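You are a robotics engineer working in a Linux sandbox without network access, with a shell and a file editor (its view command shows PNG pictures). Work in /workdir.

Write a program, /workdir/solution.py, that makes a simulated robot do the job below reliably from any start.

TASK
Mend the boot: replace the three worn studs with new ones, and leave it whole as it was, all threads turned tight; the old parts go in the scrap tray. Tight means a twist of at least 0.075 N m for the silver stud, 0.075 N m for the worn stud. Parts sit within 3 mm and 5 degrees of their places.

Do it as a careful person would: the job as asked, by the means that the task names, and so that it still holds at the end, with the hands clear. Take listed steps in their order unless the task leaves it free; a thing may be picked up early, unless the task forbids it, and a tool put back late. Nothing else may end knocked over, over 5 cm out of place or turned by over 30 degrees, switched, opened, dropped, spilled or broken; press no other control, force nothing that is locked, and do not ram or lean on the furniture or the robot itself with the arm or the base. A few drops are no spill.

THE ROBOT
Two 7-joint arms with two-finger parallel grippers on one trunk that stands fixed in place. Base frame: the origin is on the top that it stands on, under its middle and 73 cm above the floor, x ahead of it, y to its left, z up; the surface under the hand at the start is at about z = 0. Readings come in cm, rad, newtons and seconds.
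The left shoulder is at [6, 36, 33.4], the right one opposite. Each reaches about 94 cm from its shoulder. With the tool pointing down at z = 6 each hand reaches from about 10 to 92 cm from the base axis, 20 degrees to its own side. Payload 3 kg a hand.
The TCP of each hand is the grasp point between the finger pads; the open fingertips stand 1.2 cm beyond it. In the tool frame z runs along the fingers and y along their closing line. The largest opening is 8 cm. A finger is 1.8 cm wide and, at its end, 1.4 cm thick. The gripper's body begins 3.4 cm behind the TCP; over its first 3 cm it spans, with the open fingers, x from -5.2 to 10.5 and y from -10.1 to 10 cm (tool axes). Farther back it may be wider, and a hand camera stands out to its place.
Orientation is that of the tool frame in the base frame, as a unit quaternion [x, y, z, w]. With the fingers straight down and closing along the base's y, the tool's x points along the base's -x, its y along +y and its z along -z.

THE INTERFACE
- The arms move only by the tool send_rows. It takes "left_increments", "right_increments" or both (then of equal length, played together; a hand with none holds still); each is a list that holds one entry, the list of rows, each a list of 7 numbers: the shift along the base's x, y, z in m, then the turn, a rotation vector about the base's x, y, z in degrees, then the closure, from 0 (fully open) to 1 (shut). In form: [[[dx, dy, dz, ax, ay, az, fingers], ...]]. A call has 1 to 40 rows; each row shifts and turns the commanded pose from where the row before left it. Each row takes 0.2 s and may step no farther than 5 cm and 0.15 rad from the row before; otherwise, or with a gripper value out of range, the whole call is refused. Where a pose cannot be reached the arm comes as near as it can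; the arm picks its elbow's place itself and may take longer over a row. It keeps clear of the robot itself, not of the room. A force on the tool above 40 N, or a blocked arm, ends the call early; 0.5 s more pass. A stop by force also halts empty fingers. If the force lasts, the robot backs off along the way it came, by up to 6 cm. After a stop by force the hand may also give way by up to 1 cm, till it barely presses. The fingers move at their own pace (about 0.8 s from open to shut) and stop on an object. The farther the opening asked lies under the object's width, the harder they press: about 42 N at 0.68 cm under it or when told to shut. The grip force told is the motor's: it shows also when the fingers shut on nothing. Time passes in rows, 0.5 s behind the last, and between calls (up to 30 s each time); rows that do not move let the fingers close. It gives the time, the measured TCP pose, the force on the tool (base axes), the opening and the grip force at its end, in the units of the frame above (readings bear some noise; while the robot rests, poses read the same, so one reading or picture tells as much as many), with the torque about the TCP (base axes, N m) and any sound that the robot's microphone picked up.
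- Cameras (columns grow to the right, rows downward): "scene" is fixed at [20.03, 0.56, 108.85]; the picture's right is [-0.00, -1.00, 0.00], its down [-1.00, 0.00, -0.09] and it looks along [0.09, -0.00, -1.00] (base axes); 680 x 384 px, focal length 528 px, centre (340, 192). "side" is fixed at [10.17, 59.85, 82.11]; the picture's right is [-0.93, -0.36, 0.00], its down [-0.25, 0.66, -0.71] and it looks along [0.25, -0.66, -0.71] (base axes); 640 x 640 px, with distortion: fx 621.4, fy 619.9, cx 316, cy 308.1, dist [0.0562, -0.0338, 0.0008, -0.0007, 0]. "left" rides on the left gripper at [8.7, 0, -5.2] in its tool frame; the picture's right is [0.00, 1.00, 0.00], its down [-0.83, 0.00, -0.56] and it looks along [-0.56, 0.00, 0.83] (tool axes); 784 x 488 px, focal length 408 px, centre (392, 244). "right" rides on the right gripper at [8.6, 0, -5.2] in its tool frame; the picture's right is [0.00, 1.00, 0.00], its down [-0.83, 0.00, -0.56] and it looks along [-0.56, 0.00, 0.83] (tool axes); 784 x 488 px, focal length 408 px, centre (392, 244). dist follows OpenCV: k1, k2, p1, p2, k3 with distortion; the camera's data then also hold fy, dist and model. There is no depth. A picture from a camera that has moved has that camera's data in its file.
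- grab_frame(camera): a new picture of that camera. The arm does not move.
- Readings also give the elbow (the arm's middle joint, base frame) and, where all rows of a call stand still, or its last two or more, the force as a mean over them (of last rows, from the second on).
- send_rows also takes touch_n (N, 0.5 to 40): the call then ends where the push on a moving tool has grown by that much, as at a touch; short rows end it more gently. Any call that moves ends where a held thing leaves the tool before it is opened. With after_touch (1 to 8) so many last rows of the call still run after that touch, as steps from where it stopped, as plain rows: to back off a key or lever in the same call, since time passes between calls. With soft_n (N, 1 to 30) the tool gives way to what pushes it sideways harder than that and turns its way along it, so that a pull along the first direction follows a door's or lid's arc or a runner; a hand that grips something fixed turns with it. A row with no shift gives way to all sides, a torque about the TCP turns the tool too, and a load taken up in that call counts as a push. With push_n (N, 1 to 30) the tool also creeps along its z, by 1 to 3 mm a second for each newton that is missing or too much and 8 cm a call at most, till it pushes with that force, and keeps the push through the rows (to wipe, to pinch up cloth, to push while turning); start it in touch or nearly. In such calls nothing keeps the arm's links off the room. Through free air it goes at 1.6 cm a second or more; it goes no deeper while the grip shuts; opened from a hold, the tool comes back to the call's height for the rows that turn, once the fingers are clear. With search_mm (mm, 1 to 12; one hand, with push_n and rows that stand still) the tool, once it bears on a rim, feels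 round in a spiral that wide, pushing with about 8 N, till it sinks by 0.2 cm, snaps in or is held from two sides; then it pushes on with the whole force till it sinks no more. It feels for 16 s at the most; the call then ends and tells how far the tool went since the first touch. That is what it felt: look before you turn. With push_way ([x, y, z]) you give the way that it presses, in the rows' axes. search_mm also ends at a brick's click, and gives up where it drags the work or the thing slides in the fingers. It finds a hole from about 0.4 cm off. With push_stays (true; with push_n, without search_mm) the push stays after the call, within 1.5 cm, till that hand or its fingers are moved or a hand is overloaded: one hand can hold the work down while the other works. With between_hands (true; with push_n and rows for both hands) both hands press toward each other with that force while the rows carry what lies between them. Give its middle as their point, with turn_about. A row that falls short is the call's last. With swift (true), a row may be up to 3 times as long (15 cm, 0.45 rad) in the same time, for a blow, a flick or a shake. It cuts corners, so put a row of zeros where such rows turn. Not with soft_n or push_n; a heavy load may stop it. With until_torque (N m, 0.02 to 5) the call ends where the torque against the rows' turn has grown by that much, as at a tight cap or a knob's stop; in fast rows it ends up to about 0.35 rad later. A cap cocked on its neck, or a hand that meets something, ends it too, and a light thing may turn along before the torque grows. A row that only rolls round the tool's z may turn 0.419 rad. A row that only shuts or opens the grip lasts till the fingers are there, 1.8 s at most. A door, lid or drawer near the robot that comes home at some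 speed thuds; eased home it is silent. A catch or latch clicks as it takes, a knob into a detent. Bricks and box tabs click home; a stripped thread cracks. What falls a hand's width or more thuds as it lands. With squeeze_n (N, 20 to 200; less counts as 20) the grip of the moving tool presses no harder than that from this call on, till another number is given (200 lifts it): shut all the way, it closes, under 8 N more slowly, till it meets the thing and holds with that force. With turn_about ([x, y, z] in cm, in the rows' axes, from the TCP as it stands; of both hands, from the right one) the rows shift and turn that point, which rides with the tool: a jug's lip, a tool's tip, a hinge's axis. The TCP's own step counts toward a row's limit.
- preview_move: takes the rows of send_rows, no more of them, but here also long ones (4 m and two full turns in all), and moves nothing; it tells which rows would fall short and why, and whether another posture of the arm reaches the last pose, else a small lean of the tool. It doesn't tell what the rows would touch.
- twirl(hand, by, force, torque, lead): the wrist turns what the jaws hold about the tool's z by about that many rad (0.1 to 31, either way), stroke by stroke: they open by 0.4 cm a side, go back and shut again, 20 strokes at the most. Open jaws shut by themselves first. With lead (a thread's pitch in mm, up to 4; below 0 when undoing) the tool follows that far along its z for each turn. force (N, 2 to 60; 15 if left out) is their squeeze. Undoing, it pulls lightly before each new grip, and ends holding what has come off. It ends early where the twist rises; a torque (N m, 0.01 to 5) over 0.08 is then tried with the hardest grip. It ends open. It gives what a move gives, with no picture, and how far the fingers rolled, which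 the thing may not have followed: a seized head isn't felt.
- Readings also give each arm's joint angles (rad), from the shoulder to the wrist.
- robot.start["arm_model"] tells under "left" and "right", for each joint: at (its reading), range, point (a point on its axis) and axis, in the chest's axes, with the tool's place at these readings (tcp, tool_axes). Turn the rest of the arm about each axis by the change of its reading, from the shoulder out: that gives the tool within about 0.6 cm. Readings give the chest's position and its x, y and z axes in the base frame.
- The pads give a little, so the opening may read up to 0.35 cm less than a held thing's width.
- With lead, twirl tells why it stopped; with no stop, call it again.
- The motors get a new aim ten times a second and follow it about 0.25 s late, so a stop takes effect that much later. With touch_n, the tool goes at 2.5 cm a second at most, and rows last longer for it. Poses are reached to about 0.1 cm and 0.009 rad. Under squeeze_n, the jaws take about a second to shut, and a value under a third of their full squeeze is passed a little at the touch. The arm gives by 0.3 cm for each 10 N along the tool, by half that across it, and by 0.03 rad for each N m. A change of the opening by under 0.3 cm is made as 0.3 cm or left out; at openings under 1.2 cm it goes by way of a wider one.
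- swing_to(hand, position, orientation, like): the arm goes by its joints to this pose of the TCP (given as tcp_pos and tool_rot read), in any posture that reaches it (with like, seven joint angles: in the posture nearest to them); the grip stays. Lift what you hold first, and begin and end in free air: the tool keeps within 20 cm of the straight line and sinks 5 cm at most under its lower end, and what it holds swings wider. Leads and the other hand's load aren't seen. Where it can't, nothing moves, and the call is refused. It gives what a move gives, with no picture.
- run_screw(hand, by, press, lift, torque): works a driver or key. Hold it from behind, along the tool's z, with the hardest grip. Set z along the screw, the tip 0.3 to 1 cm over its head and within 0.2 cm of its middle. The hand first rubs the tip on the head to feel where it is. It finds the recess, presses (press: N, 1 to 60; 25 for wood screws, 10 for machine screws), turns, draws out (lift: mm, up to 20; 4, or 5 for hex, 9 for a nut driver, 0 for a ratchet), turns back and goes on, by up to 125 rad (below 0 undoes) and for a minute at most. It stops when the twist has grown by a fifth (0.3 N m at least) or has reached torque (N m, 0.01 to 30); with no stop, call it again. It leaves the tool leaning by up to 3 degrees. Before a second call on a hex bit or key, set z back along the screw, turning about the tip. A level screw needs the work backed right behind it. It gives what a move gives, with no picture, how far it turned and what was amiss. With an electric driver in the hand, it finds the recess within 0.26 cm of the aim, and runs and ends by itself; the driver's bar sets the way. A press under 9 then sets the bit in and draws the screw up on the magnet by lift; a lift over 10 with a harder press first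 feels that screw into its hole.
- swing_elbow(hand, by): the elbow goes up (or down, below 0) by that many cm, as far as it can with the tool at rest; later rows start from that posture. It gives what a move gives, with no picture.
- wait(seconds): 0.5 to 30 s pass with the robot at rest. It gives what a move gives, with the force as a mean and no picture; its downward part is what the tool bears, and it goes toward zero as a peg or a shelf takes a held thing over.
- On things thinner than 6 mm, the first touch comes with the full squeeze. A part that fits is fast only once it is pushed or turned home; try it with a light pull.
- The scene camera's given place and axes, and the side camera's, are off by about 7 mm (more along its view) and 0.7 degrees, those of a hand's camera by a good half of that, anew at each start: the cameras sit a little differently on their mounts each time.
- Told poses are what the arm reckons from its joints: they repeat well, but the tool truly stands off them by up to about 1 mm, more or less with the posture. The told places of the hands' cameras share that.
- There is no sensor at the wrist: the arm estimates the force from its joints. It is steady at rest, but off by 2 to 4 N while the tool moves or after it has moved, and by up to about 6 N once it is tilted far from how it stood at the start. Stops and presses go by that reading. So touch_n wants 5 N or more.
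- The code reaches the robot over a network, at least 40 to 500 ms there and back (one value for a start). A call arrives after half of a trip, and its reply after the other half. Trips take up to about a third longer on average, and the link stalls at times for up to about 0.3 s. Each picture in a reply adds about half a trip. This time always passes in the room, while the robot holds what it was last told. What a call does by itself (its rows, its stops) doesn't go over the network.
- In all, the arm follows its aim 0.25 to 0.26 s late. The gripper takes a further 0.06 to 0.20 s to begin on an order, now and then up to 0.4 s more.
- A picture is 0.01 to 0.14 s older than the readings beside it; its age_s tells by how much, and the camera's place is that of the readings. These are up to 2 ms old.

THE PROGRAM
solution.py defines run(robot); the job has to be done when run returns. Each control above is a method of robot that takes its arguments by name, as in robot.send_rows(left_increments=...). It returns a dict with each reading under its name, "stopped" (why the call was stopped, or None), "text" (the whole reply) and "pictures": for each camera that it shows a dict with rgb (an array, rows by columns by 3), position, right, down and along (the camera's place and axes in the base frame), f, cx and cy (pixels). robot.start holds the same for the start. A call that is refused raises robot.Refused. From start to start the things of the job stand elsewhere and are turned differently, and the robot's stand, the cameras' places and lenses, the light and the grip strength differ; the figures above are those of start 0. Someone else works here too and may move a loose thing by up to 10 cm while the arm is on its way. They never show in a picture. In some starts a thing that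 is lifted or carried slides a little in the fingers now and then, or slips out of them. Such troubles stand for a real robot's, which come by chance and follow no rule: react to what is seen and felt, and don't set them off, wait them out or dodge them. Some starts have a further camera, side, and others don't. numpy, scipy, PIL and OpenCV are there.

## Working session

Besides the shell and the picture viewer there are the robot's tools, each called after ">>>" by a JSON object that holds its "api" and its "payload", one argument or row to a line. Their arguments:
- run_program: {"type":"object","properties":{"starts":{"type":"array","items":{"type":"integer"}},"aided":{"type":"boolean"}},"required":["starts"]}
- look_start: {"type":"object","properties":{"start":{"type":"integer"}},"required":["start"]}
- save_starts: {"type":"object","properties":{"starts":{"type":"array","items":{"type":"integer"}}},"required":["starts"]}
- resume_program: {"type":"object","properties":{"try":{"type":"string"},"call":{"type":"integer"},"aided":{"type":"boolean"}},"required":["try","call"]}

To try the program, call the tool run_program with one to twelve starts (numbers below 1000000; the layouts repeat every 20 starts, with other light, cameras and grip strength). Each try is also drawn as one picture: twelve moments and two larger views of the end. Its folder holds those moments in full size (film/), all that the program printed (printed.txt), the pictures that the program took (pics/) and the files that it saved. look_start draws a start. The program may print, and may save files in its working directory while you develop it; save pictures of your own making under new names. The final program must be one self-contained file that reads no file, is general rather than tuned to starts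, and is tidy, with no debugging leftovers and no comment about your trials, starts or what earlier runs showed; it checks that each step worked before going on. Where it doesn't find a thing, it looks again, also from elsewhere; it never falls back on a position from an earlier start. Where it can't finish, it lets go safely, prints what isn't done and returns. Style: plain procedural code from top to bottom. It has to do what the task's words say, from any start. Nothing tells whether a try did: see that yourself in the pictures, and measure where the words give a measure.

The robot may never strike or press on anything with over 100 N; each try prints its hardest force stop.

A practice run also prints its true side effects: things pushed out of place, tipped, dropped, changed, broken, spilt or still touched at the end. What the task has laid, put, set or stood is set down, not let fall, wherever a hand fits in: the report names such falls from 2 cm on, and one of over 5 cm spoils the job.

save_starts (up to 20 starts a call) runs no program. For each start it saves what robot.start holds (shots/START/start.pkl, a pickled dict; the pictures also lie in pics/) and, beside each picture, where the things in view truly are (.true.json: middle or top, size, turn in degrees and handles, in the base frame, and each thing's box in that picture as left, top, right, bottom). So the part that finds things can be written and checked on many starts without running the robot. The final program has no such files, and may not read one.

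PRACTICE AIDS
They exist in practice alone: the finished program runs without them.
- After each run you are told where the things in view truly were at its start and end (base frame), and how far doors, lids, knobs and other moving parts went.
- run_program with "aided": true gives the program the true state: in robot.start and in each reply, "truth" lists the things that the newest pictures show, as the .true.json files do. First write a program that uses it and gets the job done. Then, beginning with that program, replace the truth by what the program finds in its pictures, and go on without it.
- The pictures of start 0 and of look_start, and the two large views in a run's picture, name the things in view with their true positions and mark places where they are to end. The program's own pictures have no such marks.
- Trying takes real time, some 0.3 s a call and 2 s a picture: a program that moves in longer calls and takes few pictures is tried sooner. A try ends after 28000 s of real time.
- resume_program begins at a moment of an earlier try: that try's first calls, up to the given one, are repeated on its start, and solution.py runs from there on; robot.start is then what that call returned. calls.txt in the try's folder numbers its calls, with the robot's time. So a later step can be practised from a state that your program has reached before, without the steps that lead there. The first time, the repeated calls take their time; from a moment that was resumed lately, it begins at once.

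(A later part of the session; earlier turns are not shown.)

```bash
cd /workdir && cat dev.py mk.sh lg.sh pk.py; cat tmp/t8.py; cat tmp/exp1.py; cat tmp/exp2.py; ls; ls runs 2>/dev/null | tail -30
```

```text
# ================================================================ development logging
import time as _time, traceback as _tb, sys as _sys
np.set_printoptions(suppress=True, precision=2, linewidth=200)
_last = {'truth': None}


def _fmt(v):
        return '{' + ' '.join(f'{k}={_fmt(x)}' for k, x in v.items() if k in ('kind', 'at', 'turn', 'score', 'area', 'tilt', 'axis', 'size', 'pitch')) + '}'
    if isinstance(v, (list, tuple)):
        return '[' + ' '.join(_fmt(x) for x in v) + ']'
    if isinstance(v, (float, np.floating)):
        return f'{v:.2f}'
    if callable(v):
        return v.__name__
    return str(v)


_logf = open('log.txt', 'w', buffering=1)
def _log(*a):
    print(f"{state['now']['clock']:7.1f} #{_last.get('n', 0)}", *a, file=_logf)


class _Robot:
    def __init__(self, r):
        self._r = r; self.start = r.start; self.Refused = r.Refused
    def __getattr__(self, name):
        def f(**k):
            _last['n'] = _last.get('n', 0) + 1
            r = getattr(self._r, name)(**k)
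            if name == 'grab_frame':
                _log('PIC', k['camera'])
            else:
                h = k.get('hand') or ('left' if 'left_increments' in k else 'right')
                o = {a: b for a, b in k.items() if 'incr' not in a and a != 'hand' and b is not None}
                snd = [l for l in r['text'].split('\n') if any(w in l for w in ('sound', 'heard', 'thud', 'crack', 'click', 'reach'))]
                n = len(k[h + '_increments'][0]) if name == 'send_rows' else ''
                print(f"{r['clock']:7.1f} #{_last['n']}", '   .', name[:5], h[0], n, _fmt(list(o.items())) if o else '', r[h + '_tcp_pos'], 'F', r[h + '_wrist_force'], 'w', r[h + '_width'], 'q', np.round(r[h + '_joint angles'], 1), r.get('fingers rolled', ''), (r['stopped'] or '')[:90], snd or '', file=_logf)
            if r.get('truth'):
                t = [(x['name'][:6], x.get('centre', x.get('top')), x.get('tilt'), x.get('yaw')) for x in r['truth'] if 'leaflet' not in x['name']]
                new = [x for x in t if not any(x[0] == y[0] and np.linalg.norm(np.subtract(x[1], y[1])) < 0.15 for y in (_last['truth'] or []))]
                if new:
                    _log('      TRUTH', new)
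                _last['truth'] = t
            return r
        return f


def _trace(name):
    f = globals()[name]
    def g(*a, **k):
        args = [x for x in a if not (isinstance(x, dict) and 'rgb' in x)]
        if name in _BIG:
            _log('>>', name, _fmt(args))
        r = f(*a, **k)
        _log('<<' if name in _BIG else '  =', name, '' if name in _BIG else _fmt(args), '->', _fmt(r))
        if name == 'calibrate':
            _log('mount', state['mount'][a[0]][:3], np.degrees(state['mount'][a[0]][3:]), 'sole', state['sole_z'])
        return r
    g.__name__ = name
    globals()[name] = g


_BIG = ('unscrew', 'scrap', 'take_from_rack', 'check_studs', 'grab', 'lay_down', 'take_lying', 'pick_up_stray', 'start_thread', 'tighten', 'calibrate', 'measure_sole_height', 'pick_up', 'recover', 'stand_up')
for _n in _BIG + ('survey_boot', 'look_closely', 'sight_held', 'measure_stud', 'tray_in', 'rack_in', 'studs_in_rack', 'free_spot', 'straddle', 'crossing', 'strays_in', 'roomy_pose', 'scrap_in', 'set_on_socket', 'thread_takes'):
    if _n in globals():
        _trace(_n)
_run = run


def run(robot):
    try:
        globals().get('dev_run', _run)(_Robot(robot))
    except Exception:
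        _tb.print_exc(file=_logf); print('EXC', _tb.format_exc()[-300:])
    print('end', state['now']['clock'], 'cpu', round(_time.process_time()))
#!/bin/bash
cat main.py dev.py "$@" > solution.py
#!/bin/bash
sed -E 's/ q \[[^]]*\]//; s/the force on the tool changed.*/TOUCH/; s/kind=//g; s/ +/ /g' runs/$1/log.txt
import glob,re,json,cv2,numpy as np,sys,os
sys.path.insert(0,'/workdir')
from vis0 import loadpic
def index(run):
    log=open(f'/workdir/runs/{run}/log.txt').read().split('\n')
    nums=[int(re.search(r'#(\d+)',l).group(1)) for l in log if ' PIC ' in l]
    files=sorted([f[:-4] for f in glob.glob(f'/workdir/runs/{run}/pics/*.png') if not os.path.basename(f).startswith('000')],key=lambda f:int(os.path.basename(f).split('_')[0]))
    return dict(zip(nums,files[-len(nums):]))
def mounts(run):
    m={'left':np.zeros(6),'right':np.zeros(6)}; h=None
    for l in open(f'/workdir/runs/{run}/log.txt'):
        if '>> calibrate' in l: h='left' if 'left' in l else 'right'
        if ' mount [' in l:
            v=[np.array(x.split(),float) for x in re.findall(r'\[([^]]*)\]',l)]; m[h]=np.r_[v[0],np.radians(v[1])]
    return m
def get(run,n):
    f=index(run)[n]; return dict(loadpic(f),hand=f.split('_')[-1])
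def setup(M,run):
    M.state['mount']=mounts(run); M.state['gain']={h:np.ones(3) for h in M.SIDE}; idx=index(run)
    for h in M.SIDE:
        n=[k for k,f in idx.items() if f.endswith(h)]
        if n: M.balance_white(get(run,n[0]))
    return idx
def draw(M,p,kind,at,axes,half=60,k=3,label=''):
    c=M.project(p,at+0.6*axes[:,2]).round().astype(int); im=cv2.copyMakeBorder(p['rgb'][:,:,::-1],199,199,199,199,0)
    im=cv2.resize(im[c[1]-half+199:c[1]+half+199,c[0]-half+199:c[0]+half+199],None,fx=k,fy=k,interpolation=cv2.INTER_CUBIC)
    for e in M.model_edges(p,kind,at,axes):
        a,b=((e-c+half+.5)*k-.5).round().astype(int); cv2.line(im,tuple(a),tuple(b),(0,255,0),1)
    cv2.putText(im,label,(3,14),0,0.5,(255,255,255),1); return im
def sheet(ims,n,f='/workdir/tmp/a.png'):
    ims=ims+[np.zeros_like(ims[0])]*(-len(ims)%n)
    cv2.imwrite(f,np.vstack([np.hstack(ims[i:i+n]) for i in range(0,len(ims),n)]))
# offline: stray detector
import sys; sys.path.insert(0,'/workdir')
import main as M, numpy as np, cv2, pk,re,ast,glob,time
from main import *
np.set_printoptions(suppress=True,precision=2,linewidth=220)
def odd_spots(picture):
    smooth = cv2.GaussianBlur(picture['rgb'], (0, 0), 1.0)
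    contrast = np.linalg.norm(np.log((smooth + 20.0) / (cv2.medianBlur(smooth, 45) + 20.0)), axis=2)
    oddness = cv2.GaussianBlur(np.minimum(contrast, 0.6), (0, 0), 4)[:FINGER_ROW]
    peaks = (oddness == cv2.dilate(oddness, np.ones((17, 17)))) & (oddness > 0.17)
    return np.argwhere(peaks)[:, ::-1], oddness
if __name__=='__main__':
  ims=[]
  for run,ks in [(f'010_start{s}',(-3,-2)) for s in (10,11,12,13,14,15,16,6)]+[('012_start22',(-3,))]:
    idx=pk.setup(M,run)
    for k in ks:
        p=pk.get(run,list(idx)[k]); pts,odd=odd_spots(p); im=p['rgb'][:FINGER_ROW,:,::-1].copy()
        for x,y in pts: cv2.circle(im,(int(x),int(y)),12,(0,255,0),1); cv2.putText(im,str(int(odd[y,x]*100)),(int(x)+12,int(y)),0,0.35,(255,255,255))
        ims.append(im); print(run,len(pts))
  pk.sheet(ims[::2][:4]+ims[12:14]+ims[14:15]+ims[-1:],2)


def _truth(r, kind='stud'):
    return [(t['name'][0], t['centre'], t['tilt'], t['yaw']) for t in r['truth'] if 'stud' in t['name']]


def dev_run(robot):
    state.update(robot=robot, now=robot.start, sole_z=28.0, closure={hand: 0.0 for hand in SIDE},
                 mount={hand: np.zeros(6) for hand in SIDE}, gain={hand: np.ones(3) for hand in SIDE})
    rng = np.random.default_rng(int(abs(robot.start['left_tcp_pos'][0] * 100 + robot.start['pictures']['left']['rgb'].sum() % 1000)))
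    h = 'left'
    park('right')
    measure_sole_height(h)
    calibrate(h)
    search(h, 'rack', rack_in)
    for k in range(3):
        if not take_new_stud(h):
            continue
        p = position(h); yaw = yaw_and_pitch(h)[0]
        u = rng.uniform(0, 1)
        if u < 0.5:
            move(h, p + [0, 0, u * 36])
        else:
            rise(h); t = (u - 0.5) * 2
            goal = np.array([*(state['boot'][:2] + [rng.uniform(-3, 3), 9]), travel_height()])
            move(h, position(h) * (1 - t) + goal * t)
        p = position(h)
        set_opening(h, 1.9)
        r = command('wait', seconds=3)
        rise(h)
        travel(h, [35, p[1] - 4, 40], 0, 20)
        r = robot.grab_frame(camera=h)
        print('DROP', k, p, [t for t in _truth(r) if t[0] == 's' and (t[2] > 3 or t[1][2] not in (3.0, 17.3))], file=_logf)
    for y in (-18, 0, 18):
        travel(h, [35, y, 40], 0, 20)
        robot.grab_frame(camera=h)


def dev_run(robot):
    state.update(robot=robot, now=robot.start, sole_z=16.7, closure={'left': 1.0, 'right': 0.65},
                 mount={'left': np.array([0.35, 0.41, -0.09, *np.radians([-0.12, 0.12, 0.04])])}, gain={hand: np.ones(3) for hand in SIDE})
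    h = 'left'
    S = np.array([36.65, 9.32, 16.7])
    yaw = yaw_and_pitch(h)[0]
    tip = np.array([-0.08, 0.0, 2.0])
    for pitch, offset in ((30, 0), (22, 0), (15, 0), (10, 0), (0, 0.35), (0, 0)):
        R = orientation(yaw, pitch)
        move(h, S - R.apply(tip) + 2.0 * UP + [0, offset, 0], yaw, pitch)
        move(h, S - R.apply(tip) + 0.5 * UP + [0, offset, 0], yaw, pitch, touch_n=10)
        feel_down(h, 1.2)
        total = 0
        took = False
        for n in (1, 2, 3, 4):
            send(h, [(np.zeros(3), -6 * UP)] * n, push_n=5, push_way=[0, 0, -1], turn_about=rotation(h).apply(tip).tolist())
            total += 6 * n
            send(h, [(0.05 * UP, np.zeros(3))] * 3)
            took = send(h, [(0.05 * UP, np.zeros(3))] * 8, touch_n=5)
            t = [x for x in robot.grab_frame(camera=h)['truth'] if 'stud' in x['name'] and abs(x['centre'][1] - 9.3) < 1.5 and x['centre'][0] > 35]
            _log('RESULT', pitch, offset, total, took, [(x['centre'], x['tilt']) for x in t])
            if took:
                break
            feel_down(h, 1.2)
        if took:
            send(h, [(-0.05 * UP, np.zeros(3))] * 3)
            send(h, [(np.zeros(3), 6 * UP)] * (total // 6 + 10), turn_about=rotation(h).apply(tip).tolist())
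            stuck = send(h, [(0.1 * UP, np.zeros(3))] * 8, touch_n=8)
            _log('RESULT undo stuck', stuck)
            if stuck:
                command('twirl', hand=h, by=-6, force=30, lead=-1)
        move(h, position(h) + 2 * UP)
        _log('RESULT held', _fmt(sight_held(h, snap(h))))
dev.py
kin.py
lg.sh
lib0.py
main.py
mk.sh
pics
pk.py
runs
shots
show.sh
solution.py
start0
tmp
vis0.py
009_start11
009_start2
009_start3
009_start4
009_start5
009_start6
009_start7
009_start8
009_start9
010_start10
010_start11
010_start12
010_start13
010_start14
010_start15
010_start16
010_start6
011_start0
012_start22
012_start23
012_start26
012_start28
012_start29
012_start32
012_start33
012_start34
012_start35
012_start37
012_start38
012_start39
```

```bash
cd /workdir && grep -h DROP runs/010_*/log.txt | cut -c1-260; cat tmp/t9.py; ./lg.sh 012_start22 | sed -n '/#19[5-9] /,/#215 /p' | cut -c1-220
```

```text
DROP 0 [29.82 -6.52 24.27] [('s', [29.9, -6.4, 2.4], 0, -89.0)]
DROP 1 [ 32.97 -19.06  20.75] [('s', [29.9, -6.4, 2.4], 0, -89.0)]
DROP 2 [ 32.94 -19.1    6.08] [('s', [29.9, -6.4, 2.4], 0, -89.0)]
DROP 0 [ 33.87 -12.27  24.16] [('s', [33.4, -12.1, 17.9], 0, -97.0)]
DROP 1 [ 32.92 -33.96  16.84] [('s', [33.4, -12.1, 17.9], 0, -97.0), ('s', [30.0, -23.0, 2.0], 90, 27.0)]
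DROP 2 [37.76 -6.79 24.16] [('s', [33.4, -12.1, 17.9], 0, -97.0), ('s', [30.0, -23.0, 2.0], 90, 32.0), ('s', [53.3, -7.4, 0.8], 101, 144.0)]
DROP 0 [32.48  9.89 24.16] [('s', [32.5, 9.8, 17.9], 0, -90.0)]
DROP 1 [ 32.98 -18.54  24.23] [('s', [32.5, 9.8, 17.9], 0, -90.0), ('s', [33.0, -23.1, 2.0], 101, 90.0)]
DROP 2 [ 37.69 -12.6   24.2 ] [('s', [32.5, 9.8, 17.9], 0, -90.0), ('s', [33.0, -23.1, 2.0], 101, 90.0), ('s', [44.9, -3.9, 2.0], 101, -41.0)]
DROP 0 [ 29.95 -10.86  24.22] [('s', [16.5, -0.4, 0.8], 90, -173.0)]
DROP 1 [ 33.17 -25.23  24.19] [('s', [16.5, -0.4, 0.8], 90, -173.0), ('s', [32.7, -25.4, 2.4], 0, -98.0)]
DROP 2 [36.5  -2.98 24.23] [('s', [16.5, -0.4, 0.8], 90, -173.0), ('s', [32.7, -25.4, 2.4], 0, -98.0), ('s', [43.4, -6.5, 2.0], 90, 160.0)]
DROP 0 [35.76 -0.34 24.18] [('s', [37.1, 1.4, 17.5], 101, 17.0)]
DROP 1 [ 33.06 -19.35  24.25] [('s', [37.1, 1.4, 17.5], 101, 17.0), ('s', [34.0, -21.5, 2.0], 90, 150.0)]
DROP 2 [ 38.88 -28.97  11.28] [('s', [37.1, 1.4, 17.5], 101, 17.0), ('s', [34.0, -21.5, 2.0], 90, 150.0), ('s', [40.5, -24.5, 2.0], 101, 24.0)]
DROP 0 [ 26.87 -28.89   6.89] []
DROP 1 [34.73  2.31 24.23] [('s', [17.2, -25.4, 0.8], 101, -132.0)]
DROP 2 [34.77 -2.67 24.19] [('s', [17.2, -25.4, 0.8], 101, -132.0), ('s', [32.0, -2.0, 17.5], 101, -114.0)]
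DROP 0 [ 27.06 -28.96   7.41] [('s', [30.1, -28.6, 3.2], 90, -113.0)]
DROP 0 [ 27.79 -25.44  24.2 ] [('s', [26.5, -22.3, 2.0], 101, 94.0)]
DROP 1 [33.07 -8.58 24.16] [('s', [26.5, -22.3, 2.0], 101, 94.0), ('s', [35.1, -11.0, 17.5], 101, 129.0)]
DROP 2 [ 38.91 -28.87  19.56] [('s', [26.5, -22.3, 2.0], 101, 94.0), ('s', [35.1, -11.0, 17.5], 101, 129.0), ('s', [40.2, -33.4, 2.0], 90, -11.0)]
import sys; sys.path.insert(0,'/workdir'); sys.path.insert(0,'/workdir/tmp')
import main as M, numpy as np, cv2, pk,re,ast,glob,time
from main import *
from t8 import odd_spots
kind=sys.argv[1]; res=[]
for run,ks in [(f'010_start{s}',(-3,-2)) for s in (10,11,12,13,14,15,16,6)]+[('012_start22',(-3,))]:
    idx=pk.setup(M,run)
    for k in ks:
        p=pk.get(run,list(idx)[k]); pts,odd=odd_spots(p); sole=sole_in(p,16.7)
        for px in pts:
            if odd[px[1],px[0]]<0.3: continue
            on=sole and inside(sole['contour'],px)>0
            z=16.7 if on else 1.5
            mid=unproject(p,px,z+0.8)
            if share(p,TOP_COLOUR[kind],mid,0.5)[0]<0.3: continue
            u=sight(p,kind,mid-0.6*UP,0.7); l=sight(p,kind,mid,1.2,lying,(0,360))
            if not(u or l): continue
            b=max(filter(None,(u,l)),key=lambda f:f['score'])
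            lab=f"u{u['score']*100 if u else 0:.0f} l{l['score']*100 if l else 0:.0f} o{odd[px[1],px[0]]*100:.0f}"
            res.append((b['score'],on,b is l,pk.draw(M,p,kind,b['at'],(lying if b is l else upright)(b['turn']),half=22,k=3,label=lab)))
res.sort(key=lambda r:-r[0])
low=[r for r in res if not r[1] or r[2]]; on=[r for r in res if r[1] and not r[2]]
print(len(low),len(on))
pk.sheet([r[3] for r in low[:72]]+[r[3] for r in on[::max(1,len(on)//12)][:12]],12)
 969.7 #195 . send_ l 11 [33.0, -23.91, 24.19] F [1.2, 1.2, 0.5] w 2.78 
 970.6 #196 . swing l [[by 20]] [32.98, -23.91, 24.18] F [1.2, 0.8, 0.5] w 2.78 ['left hand out of reach, approached as far as the arm can: row 1']
 977.8 #197 . send_ l 6 [[touch_n 10]] [33.04, -23.97, 7.71] F [-0.2, -0.4, -0.6] w 2.78 
 977.8 #198 PIC left
 977.8 #198 = look_closely [left new [ 33.01 -23.94 2.4 ] -60.19] -> {new at=[ 32.98 -24.12 2.4 ] turn=-0.12 score=0.64}
 977.8 #198 = crossing [[{new at=[ 33.01 -23.94 2.4 ] turn=-0.19 score=0.68} {new at=[ 32.98 -24.12 2.4 ] turn=-0.12 score=0.64}]] -> [[ 32.99 -24. 2.45] 0.08]
 979.1 #199 . send_ l 1 [33.01, -24.1, 6.58] F [-1.5, 0.6, -1.7] w 2.78 
 980.7 #200 . send_ l 1 [[touch_n 10]] [32.89, -24.03, 4.49] F [0.3, 1.3, -0.6] w 2.78 
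 983.6 #201 . send_ l 15 [[touch_n 6]] [32.88, -24.07, 3.68] F [-0.9, 1.4, -0.7] w 2.78 stopped in row 11 (left hand): TOUCH
 983.6 #201 = straddle [left [ 32.96 -24.08 2.45] -60.12] -> True
 984.4 #202 . send_ l 1 [33.03, -24.13, 3.85] F [-0.9, 0.9, -1.6] w 2.78 
 985.8 #203 . send_ l 2 [33.01, -24.13, 3.84] F [-0.9, 0.8, -1.6] w 1.45 
 987.6 #204 . send_ l 6 [[touch_n 12]] [33.02, -24.15, 5.06] F [-1.0, 1.2, -1.9] w 1.45 
 985.8 #204 TRUTH [('silver', [33.0, -24.0, 4.2], 0, -90.0)]
 987.6 #204 << take_from_rack -> {at=[0. 0. 1.4] pitch=0}
 987.6 #204 >> start_thread [left {socket at=[31.47 -3.35 16.72] turn=2.80 score=0.74} {at=[0. 0. 1.4] pitch=0}]
 987.6 #204 = roomy_pose [left [31.47 -3.35 18.72]] -> [-105.00 0]
 989.7 #205 . send_ l 7 [32.97, -24.07, 24.19] F [-0.7, 0.5, -0.6] w 0.0 stopped in row 7 (left hand): the held thing left the tool; the commanded pose is now the ['heard: thud']
 987.6 #205 TRUTH [('silver', [32.4, -23.5, 3.2], 90, -85.0)]
 990.5 #206 . send_ l 1 [33.06, -24.13, 24.22] F [-0.7, 0.5, -0.5] w 0.0 
 992.7 #207 . send_ l 7 [31.43, -3.32, 24.22] F [1.5, 1.2, -1.0] w 0.0 
 990.5 #207 TRUTH [('scrap ', [32.0, 24.5, 2.5], 0, -90.0)]
 992.7 #207 << start_thread -> None
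 996.5 #208 . send_ l 16 [34.48, -0.93, 40.07] F [-1.9, 1.7, -0.9] w 0.0 
 996.5 #209 PIC left
 996.5 #209 = survey_boot [left] -> [{new at=[32.27 -9.23 16.72] turn=54.00 score=0.60} {new at=[32.18 9.34 16.72] turn=-1.32 score=0.65} {new at=[37.45 -3.33 16.72] turn=0.74 score=0.64} {new at=[36.48 9.35 16.72] turn=
 996.5 #209 >> take_from_rack [left]
 999.7 #210 . send_ l 2 [34.48, -0.94, 40.06] F [-1.9, 1.8, -0.9] w 2.81 
 999.7 #210 = roomy_pose [left [ 33.08 -23.86 2.4 ]] -> [-135.00 0]
 1004.3 #211 . send_ l 20 [35.25, -21.86, 24.26] F [-0.2, 0.4, -0.7] w 2.81 
 1004.3 #212 PIC left
 1004.3 #212 = rack_in [] -> {area=65.88 at=[ 33.09 -23.85 2.4 ]}
 1004.3 #212 = studs_in_rack [{area=65.88 at=[ 33.09 -23.85 2.4 ]}] -> [{new at=[ 32.05 -23.47 2.4 ] turn=5.92 score=0.54} {new at=[ 39.05 -23.95 2.4 ] turn=56.02 score=0.62}]
 1004.3 #212 = roomy_pose [left [ 32.05 -23.47 2.4 ] [ 5.92 65.92 125.92 185.92 245.92 305.92]] -> [-54.08 0]
 1007.8 #213 . send_ l 12 [31.99, -23.36, 24.34] F [-0.2, 1.6, -0.1] w 2.81 
 1008.7 #214 . send_ l 1 [32.08, -23.41, 24.19] F [-0.4, 1.0, 0.5] w 2.81 
 1010.1 #215 . swing l [[by 20]] [32.09, -23.43, 24.17] F [-1.0, 0.4, 0.2] w 2.81 ['left hand out of reach, approached as far as the arm can: row 1']
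```

```bash
cd /workdir && for r in runs/012_* runs/009_* runs/008_*; do echo -n "$r: "; grep -o "('\(scrap \|boot\|footba\|rack\|stud r\|board\)[^)]*)" $r/log.txt | sed -E 's/, [0-9-]+, [0-9.-]+\)//' | sort | uniq -c | awk '{$1="";printf "%s", $0}' | cut -c1-300; echo; done 2>/dev/null; ls runs/012_start22; cat runs/012_start22/printed.txt | head
```

```text
runs/012_start22:  ('scrap ', [32.0, 24.5, 1.6], None, -90.0) ('scrap ', [32.0, 24.5, 2.5]

runs/012_start23:  ('scrap ', [32.0, 19.5, 1.6], None, -90.0) ('scrap ', [32.0, 19.5, 2.5]

runs/012_start26:  ('scrap ', [32.0, 19.5, 1.6], None, -90.0) ('scrap ', [32.0, 19.5, 2.5]

runs/012_start28:  ('scrap ', [32.0, 19.5, 1.6], None, -90.0) ('scrap ', [32.0, 19.5, 2.5]

runs/012_start29:  ('scrap ', [32.0, 19.5, 1.6], None, -90.0) ('scrap ', [32.0, 19.5, 2.5]

runs/012_start32:  ('scrap ', [32.0, 29.5, 1.6], None, -90.0) ('scrap ', [32.0, 29.5, 2.5]

runs/012_start33:  ('scrap ', [32.0, 19.5, 1.6], None, -90.0) ('scrap ', [32.0, 19.5, 2.5]

runs/012_start34:  ('scrap ', [32.0, 19.5, 1.6], None, -90.0) ('scrap ', [32.0, 19.5, 2.5]

runs/012_start35:  ('scrap ', [32.0, 19.5, 1.6], None, -90.0) ('scrap ', [32.0, 19.5, 2.5]

runs/012_start37:  ('scrap ', [32.0, 19.5, 1.6], None, -90.0) ('scrap ', [32.0, 19.5, 2.5]

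runs/012_start38:  ('scrap ', [32.0, 24.5, 1.6], None, -90.0) ('scrap ', [32.0, 24.5, 2.5]

runs/012_start39:  ('scrap ', [32.0, 19.5, 1.6], None, -90.0) ('scrap ', [32.0, 19.5, 2.5]

runs/009_start0:  ('scrap ', [32.0, 24.5, 1.6], None, -90.0) ('scrap ', [32.0, 24.5, 2.5]

runs/009_start1:  ('scrap ', [32.0, 19.5, 1.6], None, -90.0) ('scrap ', [32.0, 19.5, 2.5]

runs/009_start10:  ('scrap ', [32.0, 29.5, 1.6], None, -90.0) ('scrap ', [32.0, 29.5, 2.5]

runs/009_start11:  ('scrap ', [32.0, 14.5, 1.6], None, -90.0) ('scrap ', [32.0, 14.5, 2.5]

runs/009_start2:  ('scrap ', [32.0, 24.5, 1.6], None, -90.0) ('scrap ', [32.0, 24.5, 2.5]

runs/009_start3:  ('scrap ', [32.0, 19.5, 1.6], None, -90.0) ('scrap ', [32.0, 19.5, 2.5]

runs/009_start4:  ('scrap ', [32.0, 19.5, 1.6], None, -90.0) ('scrap ', [32.0, 19.5, 2.5]

runs/009_start5:  ('scrap ', [32.0, 19.5, 1.6], None, -90.0) ('scrap ', [32.0, 19.5, 2.5]

runs/009_start6:  ('scrap ', [32.0, 19.5, 1.6], None, -90.0) ('scrap ', [32.0, 19.5, 2.5]

runs/009_start7:  ('scrap ', [32.0, 19.5, 1.6], None, -90.0) ('scrap ', [32.0, 19.5, 2.5]

runs/009_start8:  ('scrap ', [32.0, 19.5, 1.6], None, -90.0) ('scrap ', [32.0, 19.5, 2.5]

runs/009_start9:  ('scrap ', [32.0, 19.5, 1.6], None, -90.0) ('scrap ', [32.0, 19.5, 2.5]

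runs/008_start10: 
runs/008_start11: 
runs/008_start7: 
calls.txt
film
film.png
log.txt
pics
printed.txt
solution.py
Not done: not all sockets have a new stud
end 1312.5 cpu 51
```

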